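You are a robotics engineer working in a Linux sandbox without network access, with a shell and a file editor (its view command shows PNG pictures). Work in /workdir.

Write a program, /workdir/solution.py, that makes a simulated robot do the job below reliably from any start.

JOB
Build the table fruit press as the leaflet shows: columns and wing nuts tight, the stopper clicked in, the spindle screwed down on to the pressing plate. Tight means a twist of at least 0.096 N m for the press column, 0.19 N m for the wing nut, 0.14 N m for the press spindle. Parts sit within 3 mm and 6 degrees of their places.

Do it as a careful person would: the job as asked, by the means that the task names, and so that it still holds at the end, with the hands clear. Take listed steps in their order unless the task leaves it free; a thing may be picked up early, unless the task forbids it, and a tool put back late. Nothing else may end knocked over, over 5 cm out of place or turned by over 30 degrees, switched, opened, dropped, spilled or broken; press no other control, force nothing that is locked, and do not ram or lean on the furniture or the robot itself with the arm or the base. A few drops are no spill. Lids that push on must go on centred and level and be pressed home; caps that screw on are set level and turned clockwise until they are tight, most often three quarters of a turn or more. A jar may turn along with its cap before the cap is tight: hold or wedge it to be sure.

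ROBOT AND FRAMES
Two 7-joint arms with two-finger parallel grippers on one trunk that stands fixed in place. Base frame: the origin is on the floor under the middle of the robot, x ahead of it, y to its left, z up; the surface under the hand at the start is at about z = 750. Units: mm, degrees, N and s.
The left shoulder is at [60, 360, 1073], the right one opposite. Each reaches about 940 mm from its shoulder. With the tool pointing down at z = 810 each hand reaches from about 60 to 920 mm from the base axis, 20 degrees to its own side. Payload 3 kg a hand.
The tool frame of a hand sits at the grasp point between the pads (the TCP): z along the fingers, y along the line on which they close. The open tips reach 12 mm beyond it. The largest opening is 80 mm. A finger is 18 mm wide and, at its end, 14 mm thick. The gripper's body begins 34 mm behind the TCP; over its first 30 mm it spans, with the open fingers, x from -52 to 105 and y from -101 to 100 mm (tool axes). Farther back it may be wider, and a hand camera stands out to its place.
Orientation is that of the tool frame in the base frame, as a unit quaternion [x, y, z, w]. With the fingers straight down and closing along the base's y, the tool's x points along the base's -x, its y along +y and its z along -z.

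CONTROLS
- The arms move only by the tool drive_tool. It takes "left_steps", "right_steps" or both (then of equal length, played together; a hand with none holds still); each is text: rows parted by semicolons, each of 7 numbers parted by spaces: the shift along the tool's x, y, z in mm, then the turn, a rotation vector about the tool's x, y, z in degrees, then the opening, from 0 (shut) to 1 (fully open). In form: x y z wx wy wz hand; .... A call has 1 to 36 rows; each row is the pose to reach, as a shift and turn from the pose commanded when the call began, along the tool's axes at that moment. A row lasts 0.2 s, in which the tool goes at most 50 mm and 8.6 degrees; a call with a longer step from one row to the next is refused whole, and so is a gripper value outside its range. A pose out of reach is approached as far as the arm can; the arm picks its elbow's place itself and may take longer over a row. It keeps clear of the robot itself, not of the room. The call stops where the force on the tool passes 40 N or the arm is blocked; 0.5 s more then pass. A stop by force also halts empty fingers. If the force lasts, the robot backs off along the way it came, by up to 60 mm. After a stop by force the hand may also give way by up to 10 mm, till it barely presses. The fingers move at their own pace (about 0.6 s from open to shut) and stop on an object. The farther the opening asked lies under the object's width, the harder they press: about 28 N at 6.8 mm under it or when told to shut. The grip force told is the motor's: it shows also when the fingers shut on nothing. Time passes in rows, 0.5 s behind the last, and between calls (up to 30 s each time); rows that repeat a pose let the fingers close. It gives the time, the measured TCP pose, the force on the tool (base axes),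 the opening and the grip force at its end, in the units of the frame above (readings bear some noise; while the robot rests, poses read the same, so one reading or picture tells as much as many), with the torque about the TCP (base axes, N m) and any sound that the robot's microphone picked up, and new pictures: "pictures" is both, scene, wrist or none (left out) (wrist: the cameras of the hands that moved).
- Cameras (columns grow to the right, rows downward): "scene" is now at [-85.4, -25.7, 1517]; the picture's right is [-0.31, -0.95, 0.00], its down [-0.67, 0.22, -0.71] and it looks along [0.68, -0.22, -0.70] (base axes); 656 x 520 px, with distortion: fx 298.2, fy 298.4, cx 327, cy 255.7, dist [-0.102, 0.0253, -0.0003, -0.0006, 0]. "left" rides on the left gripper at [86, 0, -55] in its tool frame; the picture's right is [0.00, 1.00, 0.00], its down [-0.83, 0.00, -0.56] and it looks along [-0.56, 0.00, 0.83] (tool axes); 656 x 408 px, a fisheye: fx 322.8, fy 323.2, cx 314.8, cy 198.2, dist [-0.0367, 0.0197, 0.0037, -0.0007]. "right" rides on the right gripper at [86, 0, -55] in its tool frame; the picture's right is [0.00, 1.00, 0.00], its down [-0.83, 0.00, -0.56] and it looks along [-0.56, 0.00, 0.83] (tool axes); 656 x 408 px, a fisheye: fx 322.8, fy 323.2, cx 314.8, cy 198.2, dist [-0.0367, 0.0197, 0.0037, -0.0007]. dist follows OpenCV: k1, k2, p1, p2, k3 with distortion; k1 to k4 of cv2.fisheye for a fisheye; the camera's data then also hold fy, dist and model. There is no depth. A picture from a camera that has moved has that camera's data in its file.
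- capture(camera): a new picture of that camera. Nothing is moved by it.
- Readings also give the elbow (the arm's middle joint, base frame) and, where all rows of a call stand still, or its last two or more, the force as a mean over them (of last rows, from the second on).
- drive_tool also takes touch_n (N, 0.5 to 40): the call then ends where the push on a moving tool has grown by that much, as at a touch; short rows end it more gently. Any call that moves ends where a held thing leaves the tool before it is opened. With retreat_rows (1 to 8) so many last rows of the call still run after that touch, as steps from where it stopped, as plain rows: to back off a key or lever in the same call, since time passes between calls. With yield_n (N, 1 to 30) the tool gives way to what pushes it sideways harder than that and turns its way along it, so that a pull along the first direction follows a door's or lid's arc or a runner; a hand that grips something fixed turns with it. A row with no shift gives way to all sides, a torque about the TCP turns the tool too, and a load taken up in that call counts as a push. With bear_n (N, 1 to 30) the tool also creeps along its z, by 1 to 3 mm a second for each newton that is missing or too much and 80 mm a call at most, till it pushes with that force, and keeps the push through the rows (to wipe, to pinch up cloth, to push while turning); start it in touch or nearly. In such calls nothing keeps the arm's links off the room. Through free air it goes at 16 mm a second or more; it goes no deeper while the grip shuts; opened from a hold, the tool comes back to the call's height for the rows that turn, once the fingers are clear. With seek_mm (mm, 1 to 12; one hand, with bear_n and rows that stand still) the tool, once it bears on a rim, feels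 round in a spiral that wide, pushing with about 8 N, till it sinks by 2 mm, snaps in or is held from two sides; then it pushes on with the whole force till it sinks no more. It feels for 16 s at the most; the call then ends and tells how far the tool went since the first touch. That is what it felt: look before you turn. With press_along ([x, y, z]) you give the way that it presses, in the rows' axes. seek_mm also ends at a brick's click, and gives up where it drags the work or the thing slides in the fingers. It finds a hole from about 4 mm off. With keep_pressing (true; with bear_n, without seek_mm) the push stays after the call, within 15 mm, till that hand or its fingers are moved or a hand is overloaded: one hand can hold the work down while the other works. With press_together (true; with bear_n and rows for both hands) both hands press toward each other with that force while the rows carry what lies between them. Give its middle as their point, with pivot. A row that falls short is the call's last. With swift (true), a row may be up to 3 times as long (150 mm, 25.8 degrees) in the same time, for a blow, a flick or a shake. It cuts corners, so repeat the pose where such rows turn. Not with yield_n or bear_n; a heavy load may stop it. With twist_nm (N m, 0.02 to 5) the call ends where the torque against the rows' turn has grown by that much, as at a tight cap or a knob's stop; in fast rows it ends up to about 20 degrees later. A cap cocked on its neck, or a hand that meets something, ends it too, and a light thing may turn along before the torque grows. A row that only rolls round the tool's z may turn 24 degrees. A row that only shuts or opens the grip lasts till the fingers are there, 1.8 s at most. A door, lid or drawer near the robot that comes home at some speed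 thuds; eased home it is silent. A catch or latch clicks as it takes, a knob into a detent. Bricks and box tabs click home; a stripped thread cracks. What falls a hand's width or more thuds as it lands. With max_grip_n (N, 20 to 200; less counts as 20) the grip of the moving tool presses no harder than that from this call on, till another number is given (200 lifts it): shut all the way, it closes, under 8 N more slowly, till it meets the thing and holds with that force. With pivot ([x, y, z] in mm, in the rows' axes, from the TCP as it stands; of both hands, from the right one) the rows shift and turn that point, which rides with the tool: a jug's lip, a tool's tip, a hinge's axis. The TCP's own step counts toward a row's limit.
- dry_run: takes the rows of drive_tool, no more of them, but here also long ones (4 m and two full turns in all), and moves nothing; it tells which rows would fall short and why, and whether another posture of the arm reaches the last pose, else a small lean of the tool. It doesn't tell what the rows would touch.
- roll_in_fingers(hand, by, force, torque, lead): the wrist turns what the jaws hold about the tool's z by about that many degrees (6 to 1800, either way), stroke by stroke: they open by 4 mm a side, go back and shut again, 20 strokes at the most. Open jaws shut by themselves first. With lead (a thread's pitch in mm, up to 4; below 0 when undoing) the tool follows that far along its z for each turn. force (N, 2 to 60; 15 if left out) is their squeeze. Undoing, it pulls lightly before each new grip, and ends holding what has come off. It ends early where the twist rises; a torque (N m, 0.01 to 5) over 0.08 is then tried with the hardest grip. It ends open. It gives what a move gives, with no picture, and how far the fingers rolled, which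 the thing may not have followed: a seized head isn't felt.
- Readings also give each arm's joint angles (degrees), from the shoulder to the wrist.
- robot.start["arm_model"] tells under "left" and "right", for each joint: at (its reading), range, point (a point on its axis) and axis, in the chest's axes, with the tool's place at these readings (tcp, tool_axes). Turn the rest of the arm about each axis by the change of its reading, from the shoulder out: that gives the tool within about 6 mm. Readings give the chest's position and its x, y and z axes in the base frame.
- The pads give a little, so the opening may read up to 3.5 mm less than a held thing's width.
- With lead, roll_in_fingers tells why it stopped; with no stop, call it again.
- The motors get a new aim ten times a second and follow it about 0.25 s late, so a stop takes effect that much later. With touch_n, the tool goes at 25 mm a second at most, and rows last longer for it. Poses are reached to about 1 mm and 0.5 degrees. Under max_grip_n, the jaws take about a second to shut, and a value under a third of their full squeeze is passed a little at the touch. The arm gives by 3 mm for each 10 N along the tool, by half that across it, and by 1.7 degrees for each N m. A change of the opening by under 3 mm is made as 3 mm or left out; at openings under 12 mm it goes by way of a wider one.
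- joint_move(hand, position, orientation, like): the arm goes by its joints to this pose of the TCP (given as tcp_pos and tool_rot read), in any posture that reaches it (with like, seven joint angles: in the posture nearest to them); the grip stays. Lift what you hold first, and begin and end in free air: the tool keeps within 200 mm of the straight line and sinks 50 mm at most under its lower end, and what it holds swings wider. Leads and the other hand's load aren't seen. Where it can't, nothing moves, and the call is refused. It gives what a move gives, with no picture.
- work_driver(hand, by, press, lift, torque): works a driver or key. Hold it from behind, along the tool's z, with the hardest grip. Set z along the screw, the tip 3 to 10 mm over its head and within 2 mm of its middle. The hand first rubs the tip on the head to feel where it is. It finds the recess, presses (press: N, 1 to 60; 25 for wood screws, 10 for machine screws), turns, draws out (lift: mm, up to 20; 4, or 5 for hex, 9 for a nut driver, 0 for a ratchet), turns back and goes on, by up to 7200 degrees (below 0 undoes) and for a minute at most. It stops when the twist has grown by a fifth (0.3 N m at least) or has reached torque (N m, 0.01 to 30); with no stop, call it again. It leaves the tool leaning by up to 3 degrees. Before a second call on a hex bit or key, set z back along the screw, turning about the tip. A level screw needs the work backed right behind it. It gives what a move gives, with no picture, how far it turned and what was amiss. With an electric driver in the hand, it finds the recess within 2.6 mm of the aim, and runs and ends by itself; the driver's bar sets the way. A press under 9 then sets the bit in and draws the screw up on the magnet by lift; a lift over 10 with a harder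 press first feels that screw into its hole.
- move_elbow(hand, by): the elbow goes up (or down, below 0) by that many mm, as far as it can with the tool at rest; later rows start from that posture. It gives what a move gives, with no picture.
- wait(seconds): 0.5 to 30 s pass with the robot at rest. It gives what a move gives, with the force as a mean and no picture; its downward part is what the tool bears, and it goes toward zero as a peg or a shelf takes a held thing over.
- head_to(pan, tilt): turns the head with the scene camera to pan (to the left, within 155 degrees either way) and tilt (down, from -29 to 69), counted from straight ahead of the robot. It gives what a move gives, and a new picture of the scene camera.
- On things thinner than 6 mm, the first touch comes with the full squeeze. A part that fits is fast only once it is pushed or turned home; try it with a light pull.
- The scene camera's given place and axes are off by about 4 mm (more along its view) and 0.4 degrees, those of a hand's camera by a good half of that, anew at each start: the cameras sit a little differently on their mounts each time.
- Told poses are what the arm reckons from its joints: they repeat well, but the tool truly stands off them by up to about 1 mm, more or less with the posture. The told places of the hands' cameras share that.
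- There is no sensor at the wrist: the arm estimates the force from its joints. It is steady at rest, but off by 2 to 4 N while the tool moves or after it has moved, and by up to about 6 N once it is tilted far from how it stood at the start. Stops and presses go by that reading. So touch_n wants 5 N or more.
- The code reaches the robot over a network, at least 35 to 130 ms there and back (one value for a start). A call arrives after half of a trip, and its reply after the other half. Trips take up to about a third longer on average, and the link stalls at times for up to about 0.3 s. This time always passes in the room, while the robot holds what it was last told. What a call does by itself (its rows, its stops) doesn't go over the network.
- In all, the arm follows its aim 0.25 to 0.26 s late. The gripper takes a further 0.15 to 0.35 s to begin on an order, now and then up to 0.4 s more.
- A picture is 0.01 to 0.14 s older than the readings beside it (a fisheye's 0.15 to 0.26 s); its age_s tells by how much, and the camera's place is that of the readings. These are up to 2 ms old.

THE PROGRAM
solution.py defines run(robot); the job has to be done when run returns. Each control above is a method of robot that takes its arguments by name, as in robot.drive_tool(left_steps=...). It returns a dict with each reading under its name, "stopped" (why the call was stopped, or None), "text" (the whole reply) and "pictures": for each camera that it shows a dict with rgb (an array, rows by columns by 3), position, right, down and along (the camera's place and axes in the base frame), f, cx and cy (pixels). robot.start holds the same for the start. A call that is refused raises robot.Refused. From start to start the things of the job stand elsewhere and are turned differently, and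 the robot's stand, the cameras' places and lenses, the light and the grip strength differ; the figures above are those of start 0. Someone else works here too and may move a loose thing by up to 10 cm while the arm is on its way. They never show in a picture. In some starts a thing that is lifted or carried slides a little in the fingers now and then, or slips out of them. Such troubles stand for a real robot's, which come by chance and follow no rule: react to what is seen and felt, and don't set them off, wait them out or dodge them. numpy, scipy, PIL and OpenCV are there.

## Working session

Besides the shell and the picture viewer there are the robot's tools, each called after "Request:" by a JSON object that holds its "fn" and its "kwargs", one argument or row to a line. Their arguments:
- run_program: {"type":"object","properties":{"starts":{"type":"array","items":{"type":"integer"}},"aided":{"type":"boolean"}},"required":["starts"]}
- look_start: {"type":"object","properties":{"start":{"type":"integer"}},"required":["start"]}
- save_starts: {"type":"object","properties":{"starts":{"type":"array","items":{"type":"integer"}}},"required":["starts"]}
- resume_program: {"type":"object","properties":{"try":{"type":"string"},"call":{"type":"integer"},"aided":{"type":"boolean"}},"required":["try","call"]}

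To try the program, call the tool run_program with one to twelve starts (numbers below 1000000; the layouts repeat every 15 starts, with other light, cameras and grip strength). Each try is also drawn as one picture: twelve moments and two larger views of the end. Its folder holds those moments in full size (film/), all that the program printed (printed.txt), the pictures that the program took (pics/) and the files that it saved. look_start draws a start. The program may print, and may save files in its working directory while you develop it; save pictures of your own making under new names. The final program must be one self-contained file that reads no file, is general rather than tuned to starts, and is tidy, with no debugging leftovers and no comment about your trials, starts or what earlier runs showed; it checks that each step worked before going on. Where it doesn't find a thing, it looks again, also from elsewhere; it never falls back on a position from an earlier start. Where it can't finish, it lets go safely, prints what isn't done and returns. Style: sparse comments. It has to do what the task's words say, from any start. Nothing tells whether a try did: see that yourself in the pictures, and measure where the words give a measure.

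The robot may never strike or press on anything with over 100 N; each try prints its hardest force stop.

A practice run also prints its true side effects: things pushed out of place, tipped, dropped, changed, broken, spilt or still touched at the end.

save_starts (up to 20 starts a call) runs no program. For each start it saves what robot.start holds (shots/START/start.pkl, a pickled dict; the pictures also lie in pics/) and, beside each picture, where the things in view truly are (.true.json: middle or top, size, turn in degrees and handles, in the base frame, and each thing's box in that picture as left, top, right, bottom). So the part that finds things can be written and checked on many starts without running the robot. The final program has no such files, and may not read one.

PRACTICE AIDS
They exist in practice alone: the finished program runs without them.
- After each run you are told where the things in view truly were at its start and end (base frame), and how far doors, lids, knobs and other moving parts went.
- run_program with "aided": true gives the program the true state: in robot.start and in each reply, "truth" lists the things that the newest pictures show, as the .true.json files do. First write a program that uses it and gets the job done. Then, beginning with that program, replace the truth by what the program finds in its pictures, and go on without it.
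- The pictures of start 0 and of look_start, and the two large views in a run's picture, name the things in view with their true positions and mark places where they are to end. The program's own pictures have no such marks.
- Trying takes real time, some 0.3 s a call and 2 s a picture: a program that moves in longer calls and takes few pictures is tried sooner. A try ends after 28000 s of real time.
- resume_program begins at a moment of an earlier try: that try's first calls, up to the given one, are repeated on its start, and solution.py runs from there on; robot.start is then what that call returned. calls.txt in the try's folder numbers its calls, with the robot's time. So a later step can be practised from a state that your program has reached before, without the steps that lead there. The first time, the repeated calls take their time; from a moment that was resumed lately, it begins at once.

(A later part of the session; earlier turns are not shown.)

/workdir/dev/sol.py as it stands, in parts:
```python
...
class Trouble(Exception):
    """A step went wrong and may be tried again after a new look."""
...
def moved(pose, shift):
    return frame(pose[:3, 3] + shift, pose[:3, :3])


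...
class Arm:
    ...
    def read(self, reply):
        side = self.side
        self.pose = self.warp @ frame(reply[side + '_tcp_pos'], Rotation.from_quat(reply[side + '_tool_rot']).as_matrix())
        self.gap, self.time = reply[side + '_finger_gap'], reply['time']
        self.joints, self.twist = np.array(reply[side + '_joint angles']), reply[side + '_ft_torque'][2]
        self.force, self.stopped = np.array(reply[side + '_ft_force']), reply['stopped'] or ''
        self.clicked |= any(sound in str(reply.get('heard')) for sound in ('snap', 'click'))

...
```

```bash
cd /workdir && sed -n 1,380p src/50_job.py
```

```text
# ---------------------------------------------------------------- the job

SURVEY = {'right': [(170, -20), (130, -190), (130, -360), (20, -470), (-90, -350), (-90, -190), (-130, -20)],
          'left': [(-50, 280), (-100, 150), (130, 130), (130, 330), (-50, 300)]}
PECKS = [(0, 0), (0, 1.3), (0, -1.3), (1.2, 0), (-1.2, 0), (1.2, 1.5), (-1.2, 1.5), (-1.2, -1.5), (1.2, -1.5),
         (0, 2.8), (0, -2.8)]
SPIRAL = [0.56 * np.sqrt(k) * heading(137.5 * k)[:2] for k in range(20)]
DROOP = 0.15  # How far a load may sag, for each millimetre that it reaches beyond the fingers.
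PATIENCE = 2400  # Seconds after which no new try is begun.


class Job:
    def __init__(self, robot):
        self.robot = robot
        self.right, self.left = self.arms = Arm(robot, 'right'), Arm(robot, 'left')
        self.base, self.board, self.leaflet = None, None, Thing(LEAFLET, None)
        self.fixed, self.parts = [], []

    def things(self, *but):
        return [thing for thing in self.fixed + self.parts if thing.pose is not None and thing not in but]

    # Moving and looking

    def park(self, arm):
        if norm((arm.pose - arm.home)[:3, 3]) > 30:
            self.go(arm, arm.home, arm.opening)

    def go(self, arm, goal, opening, then=()):
        """Goes up, across and down, as high as the things on the way ask for, in a posture that also suits what follows."""
        points = np.r_[tips(max(opening, arm.opening, arm.gap)), BODY][::2]
        if arm.load:
            held = carry(arm.hold, arm.load.shape.points[::3])
            points = np.r_[points, held + DROOP * np.outer(norm(held[:, :2], axis=1), Z)]
        pace, relief = (45, 15) if arm.load else (70, 19), Relief(self.things())
        for unwound in (False, True):
            if unwound or not arm.load and not arm.elbow_is_up():
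                arm.unwind()
            up, over = overpass(arm, arm.aim, goal, relief, points)
            way = [up, over, goal, *then]
            if passes(arm, arm.joints, way, relief) < len(way) or not arm.can_pass(way):
                continue
            rising = arm.steps(arm.aim, [up, up], *pace) if up[2, 3] > arm.aim[2, 3] + 2 else []
            poses = arm.steps(up, [over, over, goal] if over[2, 3] > goal[2, 3] + 2 else [goal], *pace) + [goal] * 2
            if arm.drive(rising + poses, [arm.opening] * len(rising) + [opening] * len(poses), 8, swift=True):
                miss = inverse(arm.aim) @ arm.pose
                arm.aim = arm.aim @ nudge(0.5 * np.r_[miss[:3, 3], rotvec(miss[:3, :3])])
                return
            if arm.stopped:
                arm.shift(25 * Z)
                break
        arm.shun(goal)
        raise Trouble('the %s arm did not get there' % arm.side)

    def travel(self, arm, goal, opening, then=()):
        self.park(self.left if arm is self.right else self.right)
        self.go(arm, goal, opening, then)

    def look(self, target, count=1, distance=200, arms=None, earlier=()):
        """Views of a point from several sides."""
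        views, relief = [], Relief(self.things())
        for _ in range(count):
            choices = [(*viewpoint(arm, target, distance, relief, [*earlier, *views]), arm) for arm in arms or self.arms]
            cost, pose, arm = min(choices, key=lambda one: one[0] + norm((one[1] - one[2].pose)[:3, 3]) / 300)
            if np.isfinite(cost):
                self.travel(arm, pose, 80)
                views.append(arm.view())
        return views

    def survey(self, arm, earlier=()):
        views = []
        for x, y in SURVEY[arm.side]:
            target = carry(self.board.pose, (x, y, 8))
            near = [view for view in [*earlier, *views] if norm(view.project(target) - view.centre) < 60]
            views += self.look(target, 1, 250, [arm], near)
        return views

    # Finding things

    def lay_out(self, board):
        """Puts down what the kit has at set places on its board."""
        self.board = Thing(BOARD, board)
        self.fixed = [self.base, self.board, self.leaflet, Thing(LABEL, board), Thing(TABLE, board @ frame((-174, 0, -12)))]
        homes = {'column': PINS[:2], 'slat': SLOTS[::-1], 'bar': [RISERS], 'nut': [None] * 2}
        self.parts = [Part(kind, None if home is None else board @ home)
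                      for kind in KINDS.values() for home in homes.get(kind.name, [None])]

    def find_bench(self):
        picture = self.robot.start['pictures']['scene']
        for pan in (-10, -35, 15, None):
            scene = View(picture)
            at, score = red_disc(scene, 795)
            if score > 0.5:
                break
            if pan is None:
                raise Trouble('the base of the press is not in sight')
            for arm in self.arms:
                self.park(arm)
            picture = self.robot.head_to(pan=pan, tilt=45)['pictures']['scene']
        self.base = Thing(BASE, frame((*at[:2], 762)))
        self.lay_out(self.base.pose)
        self.measure_leaflet(self.base.pose @ frame((265, 0, -12)), [scene], 24,
                             grid(np.arange(-70, 71, 10), np.arange(-400, 401, 10)), 8)

    def measure_leaflet(self, pose, views, degrees, shifts, blur):
        others = self.things(self.leaflet)
        for view in views:
            view.explain(others)
        pose = slide(LEAFLET, [spun(pose, Z, a) for a in range(-degrees, degrees + 1, 3)], shifts, views, blur)
        self.leaflet.pose = fit(LEAFLET, pose, views, others, (15, 15, 0.1, 0.1, 0.1, 4), pose, (10, 8, 6, 4, 3))

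    def measure_base(self):
        """Finds the base and the mounting error of the right hand's camera together."""
        views = []
        for _ in range(3):
            views += self.look(carry(self.base.pose, 30 * Z), 4, 235, [self.right], views)
            find_fingers(views)
            for view in views:
                view.explain([])
            turns = [spun(self.base.pose, Z, a) for a in range(-8, 9, 4)]
            pose = slide(BASE, turns, grid(*[np.arange(-40, 41, 4)] * 2), views, 4)
            spread = (10, 10, 8, 0.01, 0.01, 5)
            pose = fit(BASE, pose, views, [], spread, pose, (8, 6, 4), None, 500)
            pose = fit(BASE, pose, views, [], spread, pose, (4, 3, 3, 2, 2), LENS_SPREAD, 500)
            if agreement(BASE, pose, views, []) > 0.2:
                self.base = Thing(BASE, pose)
                self.lay_out(pose)
                return self.right.calibrate(views)
        raise Trouble('the base of the press is not clear to see')

    def take_stock(self):
        self.find_bench()
        views = self.measure_base() + self.survey(self.right)
        board = self.board.pose
        self.lay_out(fit(BOARD, board, views, self.things(self.board), (1.5, 1.5, 0.01, 0.01, 0.01, 1), board, most=800))
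        lefts = self.survey(self.left)
        find_fingers(lefts)
        board = self.board.pose
        seen = fit(BOARD, board, lefts, self.things(self.board), (0.5, 0.5, 0.3, 0.01, 0.01, 0.1), board,
                   (6, 4, 3, 2, 2), LENS_SPREAD, 800)
        views += self.left.calibrate(lefts, board @ inverse(seen))
        self.measure_leaflet(self.leaflet.pose, views, 6, grid(np.arange(-70, 71, 5), np.arange(-30, 31, 5)), 5)
        for name in ('hoop', 'plate', 'spindle', 'nut', 'stopper'):
            for part in self.of_kind(name):
                score, pose = locate(part.kind, views, self.things())
                part.pose = pose if score > 0.6 * part.kind.least else None
                if score < part.kind.least + 0.03:
                    self.attempt(self.find, part)

    @staticmethod
    def refit(host, views, others):
        """Measures anew where the base or the board is, near where it was first."""
        spread = (1.5, 1.5, 0.01, 0.01, 0.01, 0.7)
        host.pose = fit(host.shape, host.first_pose, views, others, spread, host.pose, (6, 4, 3, 2), most=600)

    def of_kind(self, name):
        return [part for part in self.parts if part.kind.name == name]

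    def find(self, part):
        """Looks closely at a part where it was last, and else searches the table for it."""
        kind, surveys, found = part.kind, [], [(0, None, [])]
        if part.pose is not None:
            part.last_seen, part.hints = part.middle, [*part.hints, part.pose]
        part.in_stand, last = False, part.last_seen
        for search in range(4):
            near = last
            if search % 2 or last is None:
                surveys += self.survey(self.right, surveys) + self.survey(self.left, surveys)
                pose = locate(kind, surveys[-12:], self.things(part))[1]
                near = None if pose is None else carry(pose, kind.shape.middle)
            if near is not None:
                found.append(self.close_in(part, near))
            score, pose, views = best_of(found)
            if score > kind.least * (1 - 0.13 * search):
                part.pose, part.views, part.hints = pose, views, []
                part.seat = self.seat_under(part)
                return
        part.pose = None
        raise Trouble('it is not to be found')

    def close_in(self, part, near):
        """How well close views show a part near a point, less a little for the way that it has come; its pose; the views."""
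        kind, views, hints = part.kind, [], part.hints
        for _ in range(3):
            views = views[-2:] + self.look(near, 2, earlier=views)
            score, pose = locate(kind, views, self.things(part), near, hints)
            middle = near if pose is None else carry(pose, kind.shape.middle)
            score -= 0 if part.last_seen is None else min(norm(middle - part.last_seen) / 3000, 0.04)
            elsewhere = score > 0.7 * kind.least and norm(middle - near) > 30
            if not elsewhere and (score > kind.least + 0.05 or len(views) > 2):
                break
            if score > 0.7 * kind.least:
                near, hints = middle, [*part.hints, pose]
        return score, pose, views

    def seat_under(self, part):
        """The free seat in which a part stands, if any."""
        goals = places(part.kind, self.base, part.kind.seats, self.things(part))
        return next((goal for goal in goals if norm((self.base.pose @ goal.local - part.pose)[:2, 3]) < 3
                     and abs(rotvec((inverse(self.base.pose @ goal.local) @ part.pose)[:3, :3])[2]) < 9
                     and self.sits(part, goal, False)), None)

    def sits(self, part, goal, home):
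        """Whether a part's pose is that of its seat: right home, or else on the way there."""
        seat, kind = self.base.pose @ goal.local, part.kind
        height, lean = (part.pose - seat)[2, 3] + kind.travel, norm(between(part.pose[:3, 2], seat[:3, 2]))
        turned = 0 if kind.rounded or kind.thread else wrap(bearing(part.pose[:3, 0]) - bearing(seat[:3, 0]), 180)
        slack = 0 if home else kind.travel + 1 + 3 * (kind.shape is STOPPER)
        return (-3.5 < height < 2.2 + slack and lean < (4.5 if home or not slack > 1 else 12) and abs(turned) < 5
                and norm((part.pose - seat)[:2, 3]) < (2.5 if home else 4))

    def inspect(self, part, views):
        """Sets the pose of a part that was put in its seat to what the views show; tells whether they show it."""
        seat, kind = self.base.pose @ part.seat.local, part.kind
        pose = frame((*seat[:2, 3], part.pose[2, 3]), turn(Z, bearing(part.pose[:3, 0])))
        rivals = [pose] + [spun(pose, heading(a), lean) for lean in (5, 10, 18) for a in range(0, 360, 45)]
        if not kind.rounded:
            rivals += [spun(pose, Z, a) for a in (range(-90, 90, 5) if kind.thread else range(-20, 21, 4))]
        if part.shape is BAR:
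            rivals += [spun(pose, Z, a, (0, y, 0)) for a in range(-24, 25) for y in (-105, 105)]
        rises, others = np.outer(np.arange(-6, part.seat.depth + 8, 1.5), Z), self.things(part)
        for view in views:
            view.explain(others)
        fits = [fit(part.shape, start, views, others, (0.5, 0.5, 2, 1.5, 1.5, 3), frame(pose[:3, 3]), (5, 3, 2, 2))
                for start in (pose, slide(part.shape, rivals, rises, views, 0.8))]
        score, found = best_of((agreement(part.shape, one, views, others) - price, one) for one, price in zip(fits, (0, 0.06)))
        seen = score > min(0.5 * kind.least, 0.12) and (found - seat)[2, 3] > -3 - kind.travel
        part.pose = found if seen else pose
        return seen

    # Carrying parts

    def plan(self, part, later=None, **options):
        """The next leg for a part, one that the arm is known to get through."""
        now, leg, shunned = self.things(part), None, [list(arm.shunned) for arm in self.arms]
        for _ in range(8):
            leg = route(self.arms, part, self.base, self.board, now, later or now, **options)
            snag = leg and self.rehearse(leg, Relief(now))
            if snag is None:
                break
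            leg.arm.shun(snag, 30)
            leg = None
        self.right.shunned, self.left.shunned = shunned
        return leg

    def rehearse(self, leg, relief):
        """The end of a leg that the arm would not get to, if any. It is unwound where that helps."""
        arm = leg.arm
        self.park(self.left if arm is self.right else self.right)
        take, leave = leg.source @ leg.grasp.pose, leg.goal.host.pose @ leg.goal.local @ leg.grasp.pose
        way = [*overpass(arm, arm.aim, take @ BACK, relief, BODY[::4]), take @ BACK, take,
               *overpass(arm, take, leave, relief, BODY[::4]), leave, arm.in_reach(leave @ BACK)]
        if not arm.elbow_is_up() or passes(arm, arm.joints, way, relief) < len(way):
            count = 1 + passes(arm, READY, way[1:], relief)
            if count < len(way):
                return leave if count > 4 else take
            arm.unwind()
        return None if arm.can_pass(way[1:]) else leave if arm.can_pass(way[1:5]) else take

    def pick(self, part, leg):
        arm, grasp = leg.arm, leg.grasp
        taking = inverse(part.pose) @ leg.source @ grasp.pose
        self.travel(arm, part.pose @ taking @ BACK, grasp.opening, [part.pose @ taking])
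        view, others = arm.view(), self.things(part)
        spread = (1.5, 1.5, 0.01, 1.5, 1.5, 2) if part.in_stand else (2, 2, 0.01, 0.01, 0.01, 4)
        reaches = (14, 10, 7, 4, 3, 2) if part.in_stand else (6, 4, 3, 2)
        pose = fit(part.shape, part.pose, [view] + part.views, others, spread, frame(part.pose[:3, 3]), reaches)
        if not view.still_shows(Thing(part.shape, pose), others) and norm(part.middle - part.doubted) > 4:
            part.doubted = part.middle
            raise Trouble('it is no longer where it was')
        part.pose, tool = pose, pose @ taking
        self.lower_round(arm, tool, grasp)
        arm.shut(grasp.width - 6 if grasp.rough else 80)
        askew = arm.stopped or not -4 < arm.gap - grasp.width < 2.5
        if askew:
            arm.shun(tool)
            if arm.stopped or not (grasp.rough and part.shape in (NUT, STOPPER) and 2 < arm.gap < grasp.opening - 1):
                arm.fingers(grasp.opening)
                raise Trouble('the fingers did not shut on it')
            grasp = grasp._replace(width=arm.gap)
        slip = inverse(arm.pose) @ tool
        arm.hold = nudge(np.r_[slip[:3, 3] * [1, 0, 1], rotvec(slip[:3, :3]) * Y]) @ inverse(grasp.pose)
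        arm.load, arm.grasp, arm.first_hold = part, grasp, arm.hold
        part.pose, part.hints, part.views = None, [pose], []
        part.in_stand, part.fast, part.proof = False, False, 0
        arm.shift(24 * Z, step=12)
        if askew:
            raise Trouble('it turned in the fingers')

    def lower_round(self, arm, tool, grasp):
        """Brings the open fingers to a pose; for a low grip, down to just over the ground."""
        arm.move(tool @ frame(-24 * Z))
        if arm.feel((tool - arm.pose)[:3, 3], 7):
            if norm((tool - arm.pose)[:3, 3]) > 2.5:
                arm.shun(tool)
                raise Trouble('the fingers met something')
            arm.shift(0.7 * Z)
        elif grasp.short and Relief(self.fixed).rise(carry(tool, tips(grasp.opening))) > -3.5:
            arm.shift((0.2 if arm.feel(-7 * Z, step=2.5) else 7) * Z)

    def see_load(self, arm, goal, price):
        """Looks whether the part has slid in the fingers, and where its goal is; tells how much that changed."""
        view, host, shape = arm.view(), goal.host, arm.load.shape
        before = (host.pose @ goal.local - arm.pose @ arm.hold)[:3, 3]
        by_its_stud = shape is COLUMN and arm.gap < 12
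        sinks = np.arange(7, 38, 0.5) if by_its_stud else np.arange(-1.5, 13.1, 0.5)
        pose = slid(shape, arm.pose @ arm.first_hold, arm.pose @ frame(3 * Z), view, self.things(), sinks, price)
        arm.hold = inverse(arm.pose) @ pose
        if goal.depth:
            self.refit(host, [view], self.things(host) + [Thing(shape, pose)])
        return norm((host.pose @ goal.local - pose)[:3, 3] - before)

    @staticmethod
    def above(arm, goal, height, aside=(0, 0)):
        """The tool pose that holds the part this high over its goal."""
        return moved(goal.host.pose @ goal.local @ frame((*aside, 0)), height * Z) @ inverse(arm.hold)

    @staticmethod
    def left_to_go(arm, goal):
        return (arm.pose @ arm.hold - goal.host.pose @ goal.local)[2, 3]

    @staticmethod
    def seek(arm):
        """Feels round for the way in; where it finds it tells how the part lies in the fingers."""
        before = arm.pose
        arm.bear(8, seek_mm=3)
        if not arm.stopped:
            arm.shift((arm.pose - arm.aim)[:3, 3] * [1, 1, 0], step=1)
        back = (before - arm.pose)[:3, 3]
        if back[2] > 3:
            arm.first_hold = inverse(before) @ moved(before @ arm.first_hold, back * [1, 1, 0])

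    def enter(self, arm, goal):
        """Lowers the part into its goal, feeling for the way in; tells whether it went in."""
        kind = arm.load.kind
        if not goal.depth:
            arm.move(self.above(arm, goal, 6))
            return arm.feel(-22 * Z, step=3)
        pecks = {STOPPER: SPIRAL, SLAT: PECKS}.get(kind.shape)
        height, sill, rim = goal.depth + 3, min(0.6 * goal.depth, goal.depth - 3.5), 0
        for aside in pecks or PECKS[:1] * 2:
            arm.align(self.above(arm, goal, height, aside), arm.hold[:3, 3])
            touched = arm.feel(-(height + 6) * Z, step=3 if kind.shape is STOPPER else 4.5)
            if touched and not pecks and sill < self.left_to_go(arm, goal) < goal.depth + 6:
                rim = self.left_to_go(arm, goal)
                # A part that only brushed the rim goes in now; feeling round with it inside would rock the press.
                if arm.feel(-(rim + 6) * Z, 9) and self.left_to_go(arm, goal) > sill:
                    self.seek(arm)
            left = self.left_to_go(arm, goal)
            if left < -3 or left > goal.depth + 10:
                break
            if touched and left < sill + 2 * (left < rim - 3):
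                if kind.shape is STOPPER and goal.host is self.base:
                    arm.feel(-8 * Z, 20, 3)
                elif left > 1.5:
                    arm.feel(-(left + 4) * Z, 10)
                return True
            rim = max(rim, left)
            height = 2.5 + (max(left, goal.depth) if kind.shape is STOPPER else left)
        return False

    def put(self, arm, goal):
        cloud = carry(goal.host.pose @ goal.local, arm.load.shape.points)
        low = goal.depth + 10
        high = max(low, Relief(self.things()).rise(cloud, 9) + 10) + 25 * (arm.load.shape is COLUMN)
        self.travel(arm, self.above(arm, goal, high), 0, [self.above(arm, goal, 0)])
        for price, slack in ((0.09, 4.5), (0.04, 4.5), (0.02, np.inf)):
            for _ in range(4):
                change = self.see_load(arm, goal, price)
                if change < 2.5 and self.left_to_go(arm, goal) < low + 15:
                    break
                if change > 2.5:
                    arm.move(self.above(arm, goal, max(low, self.left_to_go(arm, goal))), rest=2)
                else:
                    arm.move(self.above(arm, goal, self.left_to_go(arm, goal)))
                    if not arm.move(self.above(arm, goal, low), rest=2):
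                        raise Trouble('it caught on the way down')
            if self.enter(arm, goal) and (not goal.depth or self.left_to_go(arm, goal) < slack):
                return
```

```bash
cd /workdir && sed -n 380,760p src/50_job.py
```

```text
                return
            back = self.above(arm, goal, max(low, self.left_to_go(arm, goal) + 4))
            arm.move(moved(back, (arm.aim - back)[:3, 3] * [1, 1, 0]), rest=2)
        raise Trouble('it does not go in')

    def let_go(self, arm, goal=None):
        part = arm.load
        part.pose = goal.host.pose @ goal.local if goal and goal.depth else arm.pose @ arm.hold
        part.in_stand = bool(goal and goal.depth and goal.host is self.board)
        arm.load = None
        arm.fingers(arm.grasp.opening)
        self.back_off(arm)

    @staticmethod
    def back_off(arm):
        arm.move(arm.in_reach(arm.aim @ BACK), rest=2)

    def transfer(self, part, leg):
        arm, goal = leg.arm, leg.goal
        self.pick(part, leg)
        part.hints.append(goal.host.pose @ goal.local)
        self.put(arm, goal)
        part.hints = []
        if goal.host is self.base:
            part.seat = goal
            if part.kind.thread:
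                return self.screw(arm, part)
        self.let_go(arm, goal)

    # Fastening

    def screw(self, arm, part, turned=0):
        """Turns a part that sits on its thread, stroke by stroke, till it is tight.

        The wrist reads twists roughly, so what they exceed a loose part's by is summed up as `proof`.
        A smooth part, which only slips when it is overturned, needs more of that until it has had all its turns.
        """
        thread, seat = part.kind.thread, self.base.pose @ part.seat.local
        grip = seat[:3, 3] + (part.kind.grips[0].point[2] + 3.3) * Z
        arm.load, part.pose = None, arm.pose @ arm.hold
        off = arm.pose[:3, 3] - grip + thread.sunk(turned) * Z
        if tilt(arm.aim @ frame(rot=DOWN)) > 1.5 or norm(off[:2]) > 1.5 or off[2] > 4:
            arm.fingers(thread.opening)
            arm.move(upright(grip - thread.sunk(turned) * Z, arm.split(arm.aim)[6]))
        for _ in range(45):
            before = arm.posture(arm.aim)[2]
            room = before + thread.stroke / 2
            if room < 25:
                self.wind_back(arm, part, grip - thread.sunk(turned) * Z)
                continue
            late = part.proof > 0 or turned + room > thread.degrees - 330
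            angle = 10 if part.proof and not part.kind.rounded else room - 7 * late
            twists = self.stroke(arm, thread, angle, thread.sunk(turned + angle) - thread.sunk(turned), late)
            turned += before - arm.posture(arm.aim)[2]
            missed = arm.gap < part.kind.grips[0].width - 3
            arm.fingers(thread.opening)
            part.pose = frame(seat[:3, 3] - thread.sunk(turned) * Z, turn(Z, bearing((arm.pose @ arm.hold)[:3, 0])))
            if twists and not missed:
                twist = np.mean([thread.limit if twist is None else twist - arm.twist for twist in twists])
                part.proof = max(0, part.proof + twist - thread.loose)
            part.fast = part.proof > (0.8 if part.kind.rounded and turned < thread.degrees else 0.2)
            if part.fast or missed or turned > thread.degrees + 1100:
                break
        self.back_off(arm)
        if not part.fast:
            raise Trouble('it does not get tight')

    @staticmethod
    def stroke(arm, thread, angle, sink, late):
        """Grips and turns. Late in the thread, or after a stop, a slow bit follows.

        Gives the twists read then, with None for a stop at the limit.
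        """
        poses = [arm.aim] * (3 if arm.opening else 0) + arm.rolled(arm.aim, angle, sink, 15 if late else 23.5)
        free = arm.drive(poses, [0] * len(poses), 8, swift=True, twist_nm=thread.limit)
        if not free and not any(word in arm.stopped for word in ('torque', 'twist')):
            raise Trouble('the hand was stopped while it turned')
        if free and not late:
            return []
        twists = [None] if not free else [arm.twist] if angle > 40 else []
        arm.drive(arm.rolled(arm.aim, 7, 0, 2.5), [0] * 3, 8, twist_nm=0.8)
        return twists + [arm.twist]

    @staticmethod
    def wind_back(arm, part, grip):
        thread = part.kind.thread
        if not arm.opening:
            arm.fingers(thread.opening)
        back = thread.stroke / 2 - arm.posture(arm.aim)[2] if part.kind.rounded else thread.stroke
        poses = arm.rolled(arm.aim, -back, 0, 23.5)
        end = upright(grip, arm.split(poses[-1])[6])
        poses = [moved(pose, thread.lift * Z) for pose in [arm.aim] * 2 + poses + [end]] if thread.lift else poses[:-1]
        if not arm.drive(poses + [end], [thread.opening] * (len(poses) + 1), 8, swift=True):
            raise Trouble('the hand was stopped while it went back')

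    def best_hand(self, part, at, yaws, opening):
        """The best placed arm, if any, and its pose for fingers that point down at a part."""
        relief = Relief(self.things(part))
        tools = np.array([upright(at, yaw) for yaw in yaws])
        checks = [(tips(opening), 2, 1, np.inf), (BODY, 9, 5, np.inf)]
        costs = np.array([charge(strain(arm, tools, relief, 35), tools, relief, checks)
                          + abs(arm.posture(tools)[2] - arm.posture(arm.aim)[2]) / 400
                          + norm(arm.pose[:3, 3] - at) / 300 for arm in self.arms])
        side, yaw = np.unravel_index(costs.argmin(), costs.shape)
        return self.arms[side] if costs.min() < np.inf else None, tools[yaw]

    def reach_for(self, part, at, yaws, opening):
        arm, tool = self.best_hand(part, at, yaws, opening)
        if not arm:
            raise Trouble('no hand gets at it')
        self.travel(arm, tool @ frame(-22 * Z), opening)
        return arm, tool

    def screw_on(self, part):
        """Takes up a part again that is on its thread but not yet tight."""
        seat = self.base.pose @ part.seat.local
        at = np.r_[seat[:2, 3], part.pose[2, 3] + part.kind.grips[0].point[2] + 3.3]
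        yaws = bearing(part.pose[:3, 0]) + np.arange(0, 360, 15 if part.kind.rounded else 180)
        arm, tool = self.reach_for(part, at, yaws, part.kind.thread.opening)
        if arm.feel((tool - arm.pose)[:3, 3], 7):
            raise Trouble('the fingers met something')
        arm.hold = inverse(arm.pose) @ part.pose
        self.screw(arm, part, part.kind.thread.degrees * np.clip((seat - part.pose)[2, 3] / part.kind.thread.travel, 0, 1))

    def click_in(self, part):
        """Presses on the stopper with the shut fingers, harder and harder, till it clicks."""
        top = carry(self.base.pose @ part.seat.local, 38.4 * Z)
        arm, tool = self.reach_for(part, top + 12 * Z, range(0, 360, 15), 0)
        arm.feel((tool - arm.pose)[:3, 3] - 6 * Z, 7)
        for newtons in (14, 22, 30):
            if not arm.clicked:
                arm.bear(newtons)
        if not arm.clicked:
            arm.shift(-6 * Z, step=1)
        arm.aim = arm.pose
        self.back_off(arm)
        arm.fingers(60)
        part.proof += 1
        part.fast = arm.clicked or part.proof > 2
        if not part.fast:
            part.seat = None
            raise Trouble('no click was heard')

    # Seeing it through

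    def advance(self, part):
        """Does the next thing that a part needs."""
        if not part.seat:
            self.make_ready(part)
        if not part.seat:
            for arm in self.arms:
                arm.clicked = False
            leg = self.plan(part)
            self.transfer(part, leg) if leg else self.clear_round(part)
        while part.seat and not part.done:
            part.fast |= part.shape is STOPPER and any(arm.clicked for arm in self.arms)
            ready = part.fast or not (part.kind.thread or part.shape is STOPPER)
            if self.confirm(part, ready):
                part.done = ready
                if not ready:
                    self.screw_on(part) if part.kind.thread else self.click_in(part)
                continue
            part.fast, part.proof = False, 0
            if not self.sits(part, part.seat, False) or not part.kind.thread:
                part.seat = None
            raise Trouble('it does not sit right')

    def make_ready(self, part):
        """Finds a loose part. A nut that lies on one wing is tipped on to both, where it can be gripped safely."""
        if not part.in_stand:
            self.find(part)
        for _ in range(3):
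            if not on_one_wing(part):
                return
            out = heading(bearing(part.pose[:3, 2]))
            arm, tool = self.best_hand(part, part.middle + 18.5 * out + 8.2 * Z, bearing(out) + np.array([0, 180]), 22)
            if not arm:
                return
            self.travel(arm, tool @ BACK, 22)
            arm.move(moved(tool, 14 * Z - 7 * out), rest=2)
            arm.feel(8.5 * out - 17 * Z, 5, 2.5)
            self.back_off(arm)
            part.pose = spun(part.pose, X, 34 * np.sign(part.pose[2, 1]), NUT.middle)
            self.find(part)

    def confirm(self, part, home):
        """Whether a part sits in its seat, as seen from where the hand is or, in doubt, from two more sides."""
        arm = min(self.arms, key=lambda one: norm(one.pose[:3, 3] - part.middle))
        views, pose = [arm.view()], part.pose
        if self.inspect(part, views) and self.sits(part, part.seat, home):
            return True
        part.pose = pose
        views += self.look(part.middle, 2, 170, earlier=views)
        return self.inspect(part, views) and self.sits(part, part.seat, home)

    def within_reach(self, part, *gone):
        rest = self.things(part, *gone)
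        return route(self.arms, part, self.base, self.board, rest, rest)

    def clear_round(self, part):
        """Moves away a loose part that keeps the hands from this one, or slides this one out, or opens the ring of slats."""
        loose = [other for other in self.parts if other is not part and other.pose is not None and not other.seat]
        for other in sorted(loose, key=lambda one: norm(one.middle - part.middle) - one.shape.radius)[:4]:
            if self.within_reach(part, other):
                return self.set_aside(other, away_from=part.middle)
        way = draw_out(self.arms, part, Relief(self.things(part)))
        self.drag(part, *way) if way else self.open_ring(part)

    def open_ring(self, part):
        """Takes out as few slats as give a hand room to get at a part, and moves that part."""
        slats = [slat for slat in self.of_kind('slat') if slat.done and not self.of_kind('hoop')[0].seat]
        if not slats or not self.within_reach(part, *slats):
            raise Trouble('no hand gets at it')
        for slat in sorted(slats, key=lambda one: norm(one.middle - part.middle)):
            if self.within_reach(part, *(one for one in slats if one is not slat)):
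                slats.remove(slat)
        for slat in slats:
            slat.seat, slat.done, slat.in_stand = None, False, True
            self.set_aside(slat)
        for _ in range(3):
            if part.pose is None or norm((part.middle - self.base.middle)[:2]) < 110:
                self.attempt(self.set_aside, part)

    def drag(self, part, arm, start, end):
        self.travel(arm, start @ BACK, 0, [start, end])
        arm.shun(start)
        arm.move(moved(start, 8 * Z))
        arm.feel(-14 * Z, step=2.5)
        arm.bear(6, end[:3, 3] - start[:3, 3])
        arm.aim = arm.pose
        arm.shift(8 * Z)
        self.back_off(arm)
        part.hints, part.pose = [part.pose], moved(part.pose, (end - start)[:3, 3])

    def set_aside(self, part, **options):
        self.make_ready(part)
        leg = self.plan(part, direct=False, **options)
        if not leg:
            raise Trouble('the %s can not be moved' % part.kind.name)
        self.transfer(part, leg)

    def make_room(self):
        """Lays parts down elsewhere that no hand would get at once the press has grown."""
        built = []
        for part in self.parts:
            if part.pose is not None and part.shape not in (COLUMN, SLAT):
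                later = self.fixed + built + [one for one in self.parts[len(built) + 1:] if one.pose is not None]
                for _ in range(3):
                    leg = route(self.arms, part, self.base, self.board, later, later)
                    if not built or leg and leg.cost < 19 and not on_one_wing(part):
                        break
                    self.attempt(self.set_aside, part, later=later)
                    if part.pose is None:
                        break
            seats = places(part.kind, self.base, part.kind.seats, built)
            built.append(Thing(part.shape, self.base.pose @ seats[0].local))

    def attempt(self, step, part, **options):
        """Tries a step; after trouble the hands are left empty and clear."""
        try:
            step(part, **options)
        except Exception as trouble:
            print('%s: %s' % (part.kind.name, trouble))
            part.in_stand = False
            for arm in self.arms:
                self.free_hand(arm)

    def free_hand(self, arm):
        for put_away in (self.lay_down, functools.partial(self.lay_down, in_stand=False), self.lower_here):
            part = arm.load
            try:
                if part:
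                    arm.check_load()
                    put_away(arm)
            except Dropped:
                part.last_seen, arm.load = carry(arm.pose @ arm.hold, part.shape.middle), None
                part.last_seen[2] = min(part.last_seen[2], Relief(self.things()).height(part.last_seen, 5) + 15)
            except Exception as trouble:
                print('%s, while laying it down: %s' % (part.kind.name, trouble))
        if arm.pose[2, 3] < 1050:
            arm.aim = arm.pose
            arm.fingers(min(80, arm.gap + 14) if arm.opening == 0 else arm.opening)
            self.back_off(arm)

    def lower_here(self, arm):
        arm.aim = arm.pose
        arm.feel(-max(1, 3 - Relief(self.fixed).rise(carry(arm.pose @ arm.hold, arm.load.shape.points))) * Z)
        self.let_go(arm)

    def lay_down(self, arm, in_stand=True):
        """Puts what a hand holds where it can be taken up again."""
        kind, things = arm.load.kind, self.things()
        relief, down = Relief(things), downward(arm.load.hints[0])
        goals = stands(kind, self.board, things) if in_stand else []
        for rest, _ in kind.rests:
            rest = nearest_rest(kind, rest, down)
            bare = sorted(spots(kind, rest, self.board, relief, arm.pose[:3, 3]), key=lambda goal: goal.cost)
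            goals += [goal._replace(cost=goal.cost + 3) for goal in leaning(kind, bare[:1000], down)]
        poses = np.array([goal.host.pose @ goal.local for goal in goals])
        costs = prices(arm, [arm.grasp], poses, True, relief, 30)[0] + [goal.cost for goal in goals]
        if not np.isfinite(costs.min()):
            raise Trouble('there is no room for it')
        goal = goals[costs.argmin()]
        self.put(arm, goal)
        self.let_go(arm, goal)

    def mount(self):
        """Mounts the parts kind by kind; one that gives trouble waits till the others of its kind are in."""
        while todo := [part for part in self.parts if not part.done]:
            part = min((part for part in todo if part.kind is todo[0].kind), key=lambda one: one.tries // 3)
            if part.tries == 12 or max(arm.time for arm in self.arms) > PATIENCE:
                raise Trouble('the %s could not be mounted' % part.kind.name)
            part.tries += 1
            self.attempt(self.advance, part)

    def hoop_offset(self, hoop, views):
        """How far the hoop is off the middle of the base, as the slats can lean in their pockets."""
        self.refit(self.base, views, self.things(self.base))
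        seat, others = self.base.pose @ hoop.seat.local, self.things(hoop)
        for view in views:
            view.explain(others)
        pose = slide(HOOP, [frame(seat[:3, 3], hoop.pose[:3, :3])], grid(*[np.arange(-7, 7.1, 0.5)] * 2), views, 0.8)
        hoop.pose = fit(HOOP, pose, views, others, (3, 3, 0.5, 1, 1, 3), None, (4, 3, 2, 2))
        return norm((hoop.pose - seat)[:2, 3])

    def centre_hoop(self, hoop):
        """Takes the hoop by a handle and draws the basket upright."""
        relief = Relief(self.things(hoop))
        leg = legs(self.arms, hoop.kind, [hoop.pose], [hoop.seat], relief, relief)[0]
        if not leg:
            raise Trouble('no hand gets at it')
        arm, grasp, tool = leg.arm, leg.grasp, hoop.pose @ leg.grasp.pose
        self.travel(arm, tool @ BACK, grasp.opening, [tool])
        self.lower_round(arm, tool, grasp)
        arm.fingers(0)
        arm.shift((self.base.pose @ hoop.seat.local - hoop.pose)[:3, 3], step=1, rest=2)
        arm.fingers(grasp.opening)
        self.back_off(arm)

    def review(self):
        """A last look at the whole press. The hoop hides and holds the slats."""
        hoop = self.of_kind('hoop')[0]
        for tries_left in (3, 2, 1, 0):
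            views = self.look(carry(self.base.pose, 110 * Z), 4, 230)
            offset = self.hoop_offset(hoop, views)
            if offset < 2.2 or not tries_left:
                break
            self.attempt(self.centre_hoop, hoop)
        for part in self.parts:
            if part.shape is not SLAT and self.inspect(part, views):
                part.done = self.sits(part, part.seat, False)
        hoop.done &= offset < 3


def run(robot):
    job = Job(robot)
    try:
        job.take_stock()
        job.make_room()
        job.mount()
        job.review()
    except Exception as trouble:
        print('Stopped:', trouble)
    for arm in job.arms:
        try:
            job.park(arm)
        except (Trouble, robot.Refused) as trouble:
            print('Not parked:', trouble)
    undone = [part.kind.name for part in job.parts if not part.done] if job.parts else list(KINDS)
    print('Not done: ' + ', '.join(undone) if undone else 'The press is built.')
```

```bash
cd /workdir && python3 - <<'EOF'
p='src/50_job.py'
s=open(p).read()
old="""            raise Trouble('the hand was stopped while it went back')
"""
new=old+"""        arm.aim = moved(arm.aim, (arm.pose - arm.aim)[:3, 3] * [0.5, 0.5, 0])
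"""
assert s.count(old)==1
open(p,'w').write(s.replace(old,new))
EOF
sh build.sh && awk 'length>130' dev/sol.py | wc -l && python3 -m pyflakes dev/sol.py 2>/dev/null; sed -n 1,40p dev/mock.py; nproc
```

```text
0
"""Kinematic stand-in for the robot with perfect sight: checks logic, row limits and collisions."""
from dl import *
import pickle, traceback, random
class Refused(Exception): pass
def depth(points,thing):
    p=carry(inverse(thing.pose),points); s=thing.shape
    p=p[((p>s.points.min(0)-1)&(p<s.points.max(0)+1)).all(1)]
    if not len(p): return -9
    return -((s.planes[...,:3]@p.T+s.planes[...,3:]).max(1)).min()
def grounded(p,g):
    r=rested(p.kind,p.pose,g)
    if norm(rotvec(r[:3,:3]@p.pose[:3,:3].T))<6 and abs(r[2,3]-p.pose[2,3])<3: return r
    rise=g.rise(carry(p.pose,p.shape.points),-2); return moved(p.pose,rise*Z) if abs(rise)<2.5 else p.pose
class Mock:
    Refused=Refused
    def __init__(s,k,world=None,verbose=True,drops=0):
        s.start=pickle.load(open('/workdir/shots/%d/start.pkl'%k,'rb')); s.t=0; s.n=0; s.v=verbose; s.pics=0; s.drops=drops
        w=world or pickle.load(open('/workdir/dev/world%d.pkl'%k,'rb'))
        s.T=[Thing(sh,p) for sh,(n,p) in zip((BASE,BOARD,LABEL,TABLE,LEAFLET),w)]+[Part(KINDS[n],p) for n,p in w[5:]]
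        for p in s.T[5:]: p.turned=0; p.pose=grounded(p,Relief(s.T[:5]))
        s.A={d:dict(pose=frame(s.start[d+'_tcp_pos'],Rotation.from_quat(s.start[d+'_tool_rot']).as_matrix()),gap=79.9,held=None,q=np.array(s.start[d+'_joint angles'])) for d in('left','right')}
        s.model={d:Arm(s,d) for d in s.A}; s.hits={}
    def reply(s,stopped=None,**kw):
        r=dict(stopped=stopped,text='',time=s.t,**kw); s.n+=1
        for d,a in s.A.items():
            r[d+'_tcp_pos']=a['pose'][:3,3]; r[d+'_tool_rot']=Rotation.from_matrix(a['pose'][:3,:3]).as_quat(); r[d+'_finger_gap']=a['gap']; r[d+'_joint angles']=a['q']
            h=a['held']; r[d+'_ft_force']=[0,0,0]; r[d+'_ft_torque']=[0,0,.5 if h and h.kind.thread and h.turned>h.kind.thread.degrees else 0]
        return r
    def capture(s,camera):
        p=dict(s.start['pictures'][camera]); c=s.A[camera]['pose']@LENS; s.pics+=1
        p.update(position=c[:3,3],right=c[:3,0],down=c[:3,1],along=c[:3,2]); return dict(pictures={camera:p})
    def dry_run(s,**kw): return dict(text='every row is in reach')
    def joint_move(s,hand,position,**kw):
        s.t+=5; s.A[hand]['pose']=upright(position,0); s.A[hand]['q']=np.array(kw['like']); print('   (joint move)',hand,'LOADED' if s.A[hand]['held'] else '',[f.name for f in traceback.extract_stack() if f.filename.endswith('sol.py')][-4:-1]); return s.reply()
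    def hole(s,p,pose):
        for host,hs in ((s.T[0],p.kind.seats),(s.T[1],p.kind.stands)):
            for l,d in hs:
                g=host.pose@l
                if norm((g-pose)[:2,3])<2 and tilt(pose)<8 and (pose-g)[2,3]<d+1: return g,host
        return None,None
2
```

```bash
cd /workdir && (for k in 0 2 4 6 8 10 12 14; do timeout 200 python3 dev/mock.py $k 2>&1 | tail -4 | cut -c1-250 | sed "s/^/$k: /"; done > /tmp/m_a.txt &  for k in 1 3 5 7 9 11 13; do timeout 200 python3 dev/mock.py $k 2>&1 | tail -4 | cut -c1-250 | sed "s/^/$k: /"; done > /tmp/m_b.txt; wait); cat /tmp/m_a.txt /tmp/m_b.txt
```

```text
0:  683 spindle r c8.9 R [ 507 -566  778] lean26 yaw -42 -> stand[ 617 -523  809] lean60 yaw -68 grip[ 1.  9. 46.] o12 0.3s
0:  701 spindle r c0.1   [ 614 -515  838] lean 0 yaw  30 -> seat[ 629 -208  972] lean 0 yaw  60 grip[ 0.  0. 75.] o12 0.1s
0: The press is built.
0: sim 790 calls 441 pics 113 cpu 54 MB 202
2:  691 spindle r c7.6 R [ 689 -359  778] lean41 yaw -30 -> stand[ 615 -423  810] lean45 yaw  90 grip[ 0.  8. 47.] o12 0.2s
2:  710 spindle r c0.1   [ 615 -415  839] lean 0 yaw  -0 -> seat[ 631 -110  973] lean 0 yaw  75 grip[ 0.  0. 75.] o12 0.1s
2: The press is built.
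2: sim 799 calls 433 pics 108 cpu 40 MB 189
4:  726 spindle r c7.6 R [ 681 -565  778] lean41 yaw -90 -> stand[ 613 -521  810] lean45 yaw  90 grip[ 0.  8. 47.] o12 0.2s
4:  745 spindle r c0.1   [ 613 -513  838] lean 0 yaw   0 -> seat[ 628 -209  972] lean 0 yaw  60 grip[ 0.  0. 75.] o12 0.1s
4: The press is built.
4: sim 836 calls 465 pics 120 cpu 64 MB 206
6:  699 spindle r c8.6 R [ 620 -522  777] lean16 yaw -25 -> stand[ 623 -418  811] lean60 yaw -30 grip[-3. 10. 47.] o12 0.3s
6:  717 spindle r c0.1   [ 615 -413  838] lean 0 yaw  45 -> seat[ 630 -108  972] lean 0 yaw  75 grip[ 0.  0. 75.] o12 0.1s
6: The press is built.
6: sim 806 calls 443 pics 113 cpu 49 MB 200
8:  692 spindle r c7.7 R [ 749 -464  778] lean33 yaw  60 -> stand[ 620 -419  809] lean53 yaw -45 grip[ 0.  8. 46.] o12 0.2s
8:  709 spindle r c0.1   [ 614 -413  838] lean 0 yaw  45 -> seat[ 629 -109  972] lean 0 yaw  75 grip[ 0.  0. 75.] o12 0.1s
8: The press is built.
8: sim 799 calls 441 pics 113 cpu 47 MB 199
10:  687 spindle r c7.7 R [ 682 -417  778] lean33 yaw  90 -> stand[ 620 -371  809] lean53 yaw -45 grip[ 0.  8. 46.] o12 1.3s
10:  706 spindle r c0.1   [ 614 -365  838] lean 0 yaw  45 -> seat[629 -60 971] lean 0 yaw  75 grip[ 0.  0. 75.] o12 0.1s
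10: The press is built.
10: sim 795 calls 431 pics 108 cpu 36 MB 188
12:  683 spindle r c7.6 R [ 504 -296  779] lean41 yaw -74 -> stand[ 615 -372  810] lean45 yaw  94 grip[ 1.  6. 46.] o12 0.2s
12:  704 spindle r c0.1   [ 614 -366  838] lean 0 yaw  15 -> seat[630 -61 972] lean 0 yaw  75 grip[ 0.  0. 75.] o12 0.1s
12: The press is built.
12: sim 793 calls 433 pics 109 cpu 46 MB 199
14:  775 spindle r c7.7 R [ 799 -446  778] lean41 yaw-120 -> stand[ 664 -473  809] lean45 yaw  90 grip[ 0.  8. 47.] o12 0.2s
14:  796 spindle r c0.1   [ 664 -465  838] lean 0 yaw   0 -> seat[ 680 -160  972] lean 0 yaw  60 grip[ 0.  0. 75.] o12 0.1s
14: The press is built.
14: sim 888 calls 487 pics 126 cpu 65 MB 199
1:  721 spindle r c7.7 R [ 683 -416  778] lean41 yaw -90 -> stand[ 615 -372  810] lean45 yaw  90 grip[ 0. -8. 47.] o12 0.3s
1:  740 spindle r c0.1   [ 615 -364  838] lean 0 yaw   0 -> seat[630 -59 972] lean 0 yaw  75 grip[ 0.  0. 75.] o12 0.3s
1: The press is built.
1: sim 830 calls 451 pics 113 cpu 62 MB 200
3:  721 spindle r c7.7 R [ 784 -445  778] lean41 yaw-120 -> stand[ 615 -473  810] lean45 yaw  90 grip[ 0.  8. 47.] o12 0.3s
3:  742 spindle r c0.1   [ 615 -464  838] lean 0 yaw   0 -> seat[ 629 -160  972] lean 0 yaw  60 grip[ 0.  0. 75.] o12 0.1s
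3: The press is built.
3: sim 832 calls 457 pics 117 cpu 55 MB 202
5:  766 spindle r c9.1 R [ 779 -433  778] lean26 yaw -60 -> stand[ 714 -472  809] lean60 yaw -90 grip[ 0.  9. 46.] o12 0.3s
5:  784 spindle r c0.1   [ 714 -463  838] lean 0 yaw   0 -> seat[ 729 -158  972] lean 0 yaw  60 grip[ 0.  0. 75.] o12 0.1s
5: The press is built.
5: sim 875 calls 473 pics 121 cpu 66 MB 203
7:  754 spindle r c7.7 R [ 784 -415  778] lean34 yaw  60 -> stand[ 620 -370  810] lean53 yaw -45 grip[ 0.  8. 46.] o12 0.2s
7:  772 spindle r c0.1   [ 614 -364  839] lean 0 yaw  45 -> seat[629 -59 973] lean 0 yaw  75 grip[ 0.  0. 75.] o12 0.1s
7: The press is built.
7: sim 861 calls 475 pics 121 cpu 84 MB 219
9:  669 spindle r c7.6 R [ 749 -504  778] lean41 yaw 120 -> stand[ 614 -473  810] lean45 yaw  90 grip[ 0.  8. 47.] o12 0.2s
9:  687 spindle r c0.1   [ 614 -465  839] lean 0 yaw   0 -> seat[ 630 -160  973] lean 0 yaw  60 grip[ 0.  0. 75.] o12 0.1s
9: The press is built.
9: sim 778 calls 431 pics 109 cpu 34 MB 190
11:  714 spindle r c8.3 R [ 811 -418  777] lean35 yaw 171 -> stand[ 614 -423  811] lean45 yaw  98 grip[-1.  9. 47.] o12 0.3s
11:  732 spindle r c0.1   [ 612 -413  838] lean 0 yaw   0 -> seat[ 628 -109  972] lean 0 yaw  75 grip[ 0.  0. 75.] o12 0.1s
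11: The press is built.
11: sim 821 calls 449 pics 113 cpu 69 MB 225
13:  709 spindle r c0.1   [ 664 -315  839] lean 0 yaw  15 -> seat[679 -10 973] lean 0 yaw  75 grip[ 0.  0. 75.] o12 0.1s
13:    (joint move) right  ['look', 'travel', 'go']
13: The press is built.
13: sim 807 calls 433 pics 108 cpu 48 MB 210
```

```bash
cd /workdir && cp dev/sol.py solution.py && rm -rf src_run040 && cp -r src src_run040 && python3 -c "import ast;ast.parse(open('solution.py').read())" && wc -l solution.py
```

```text
2166 solution.py
```

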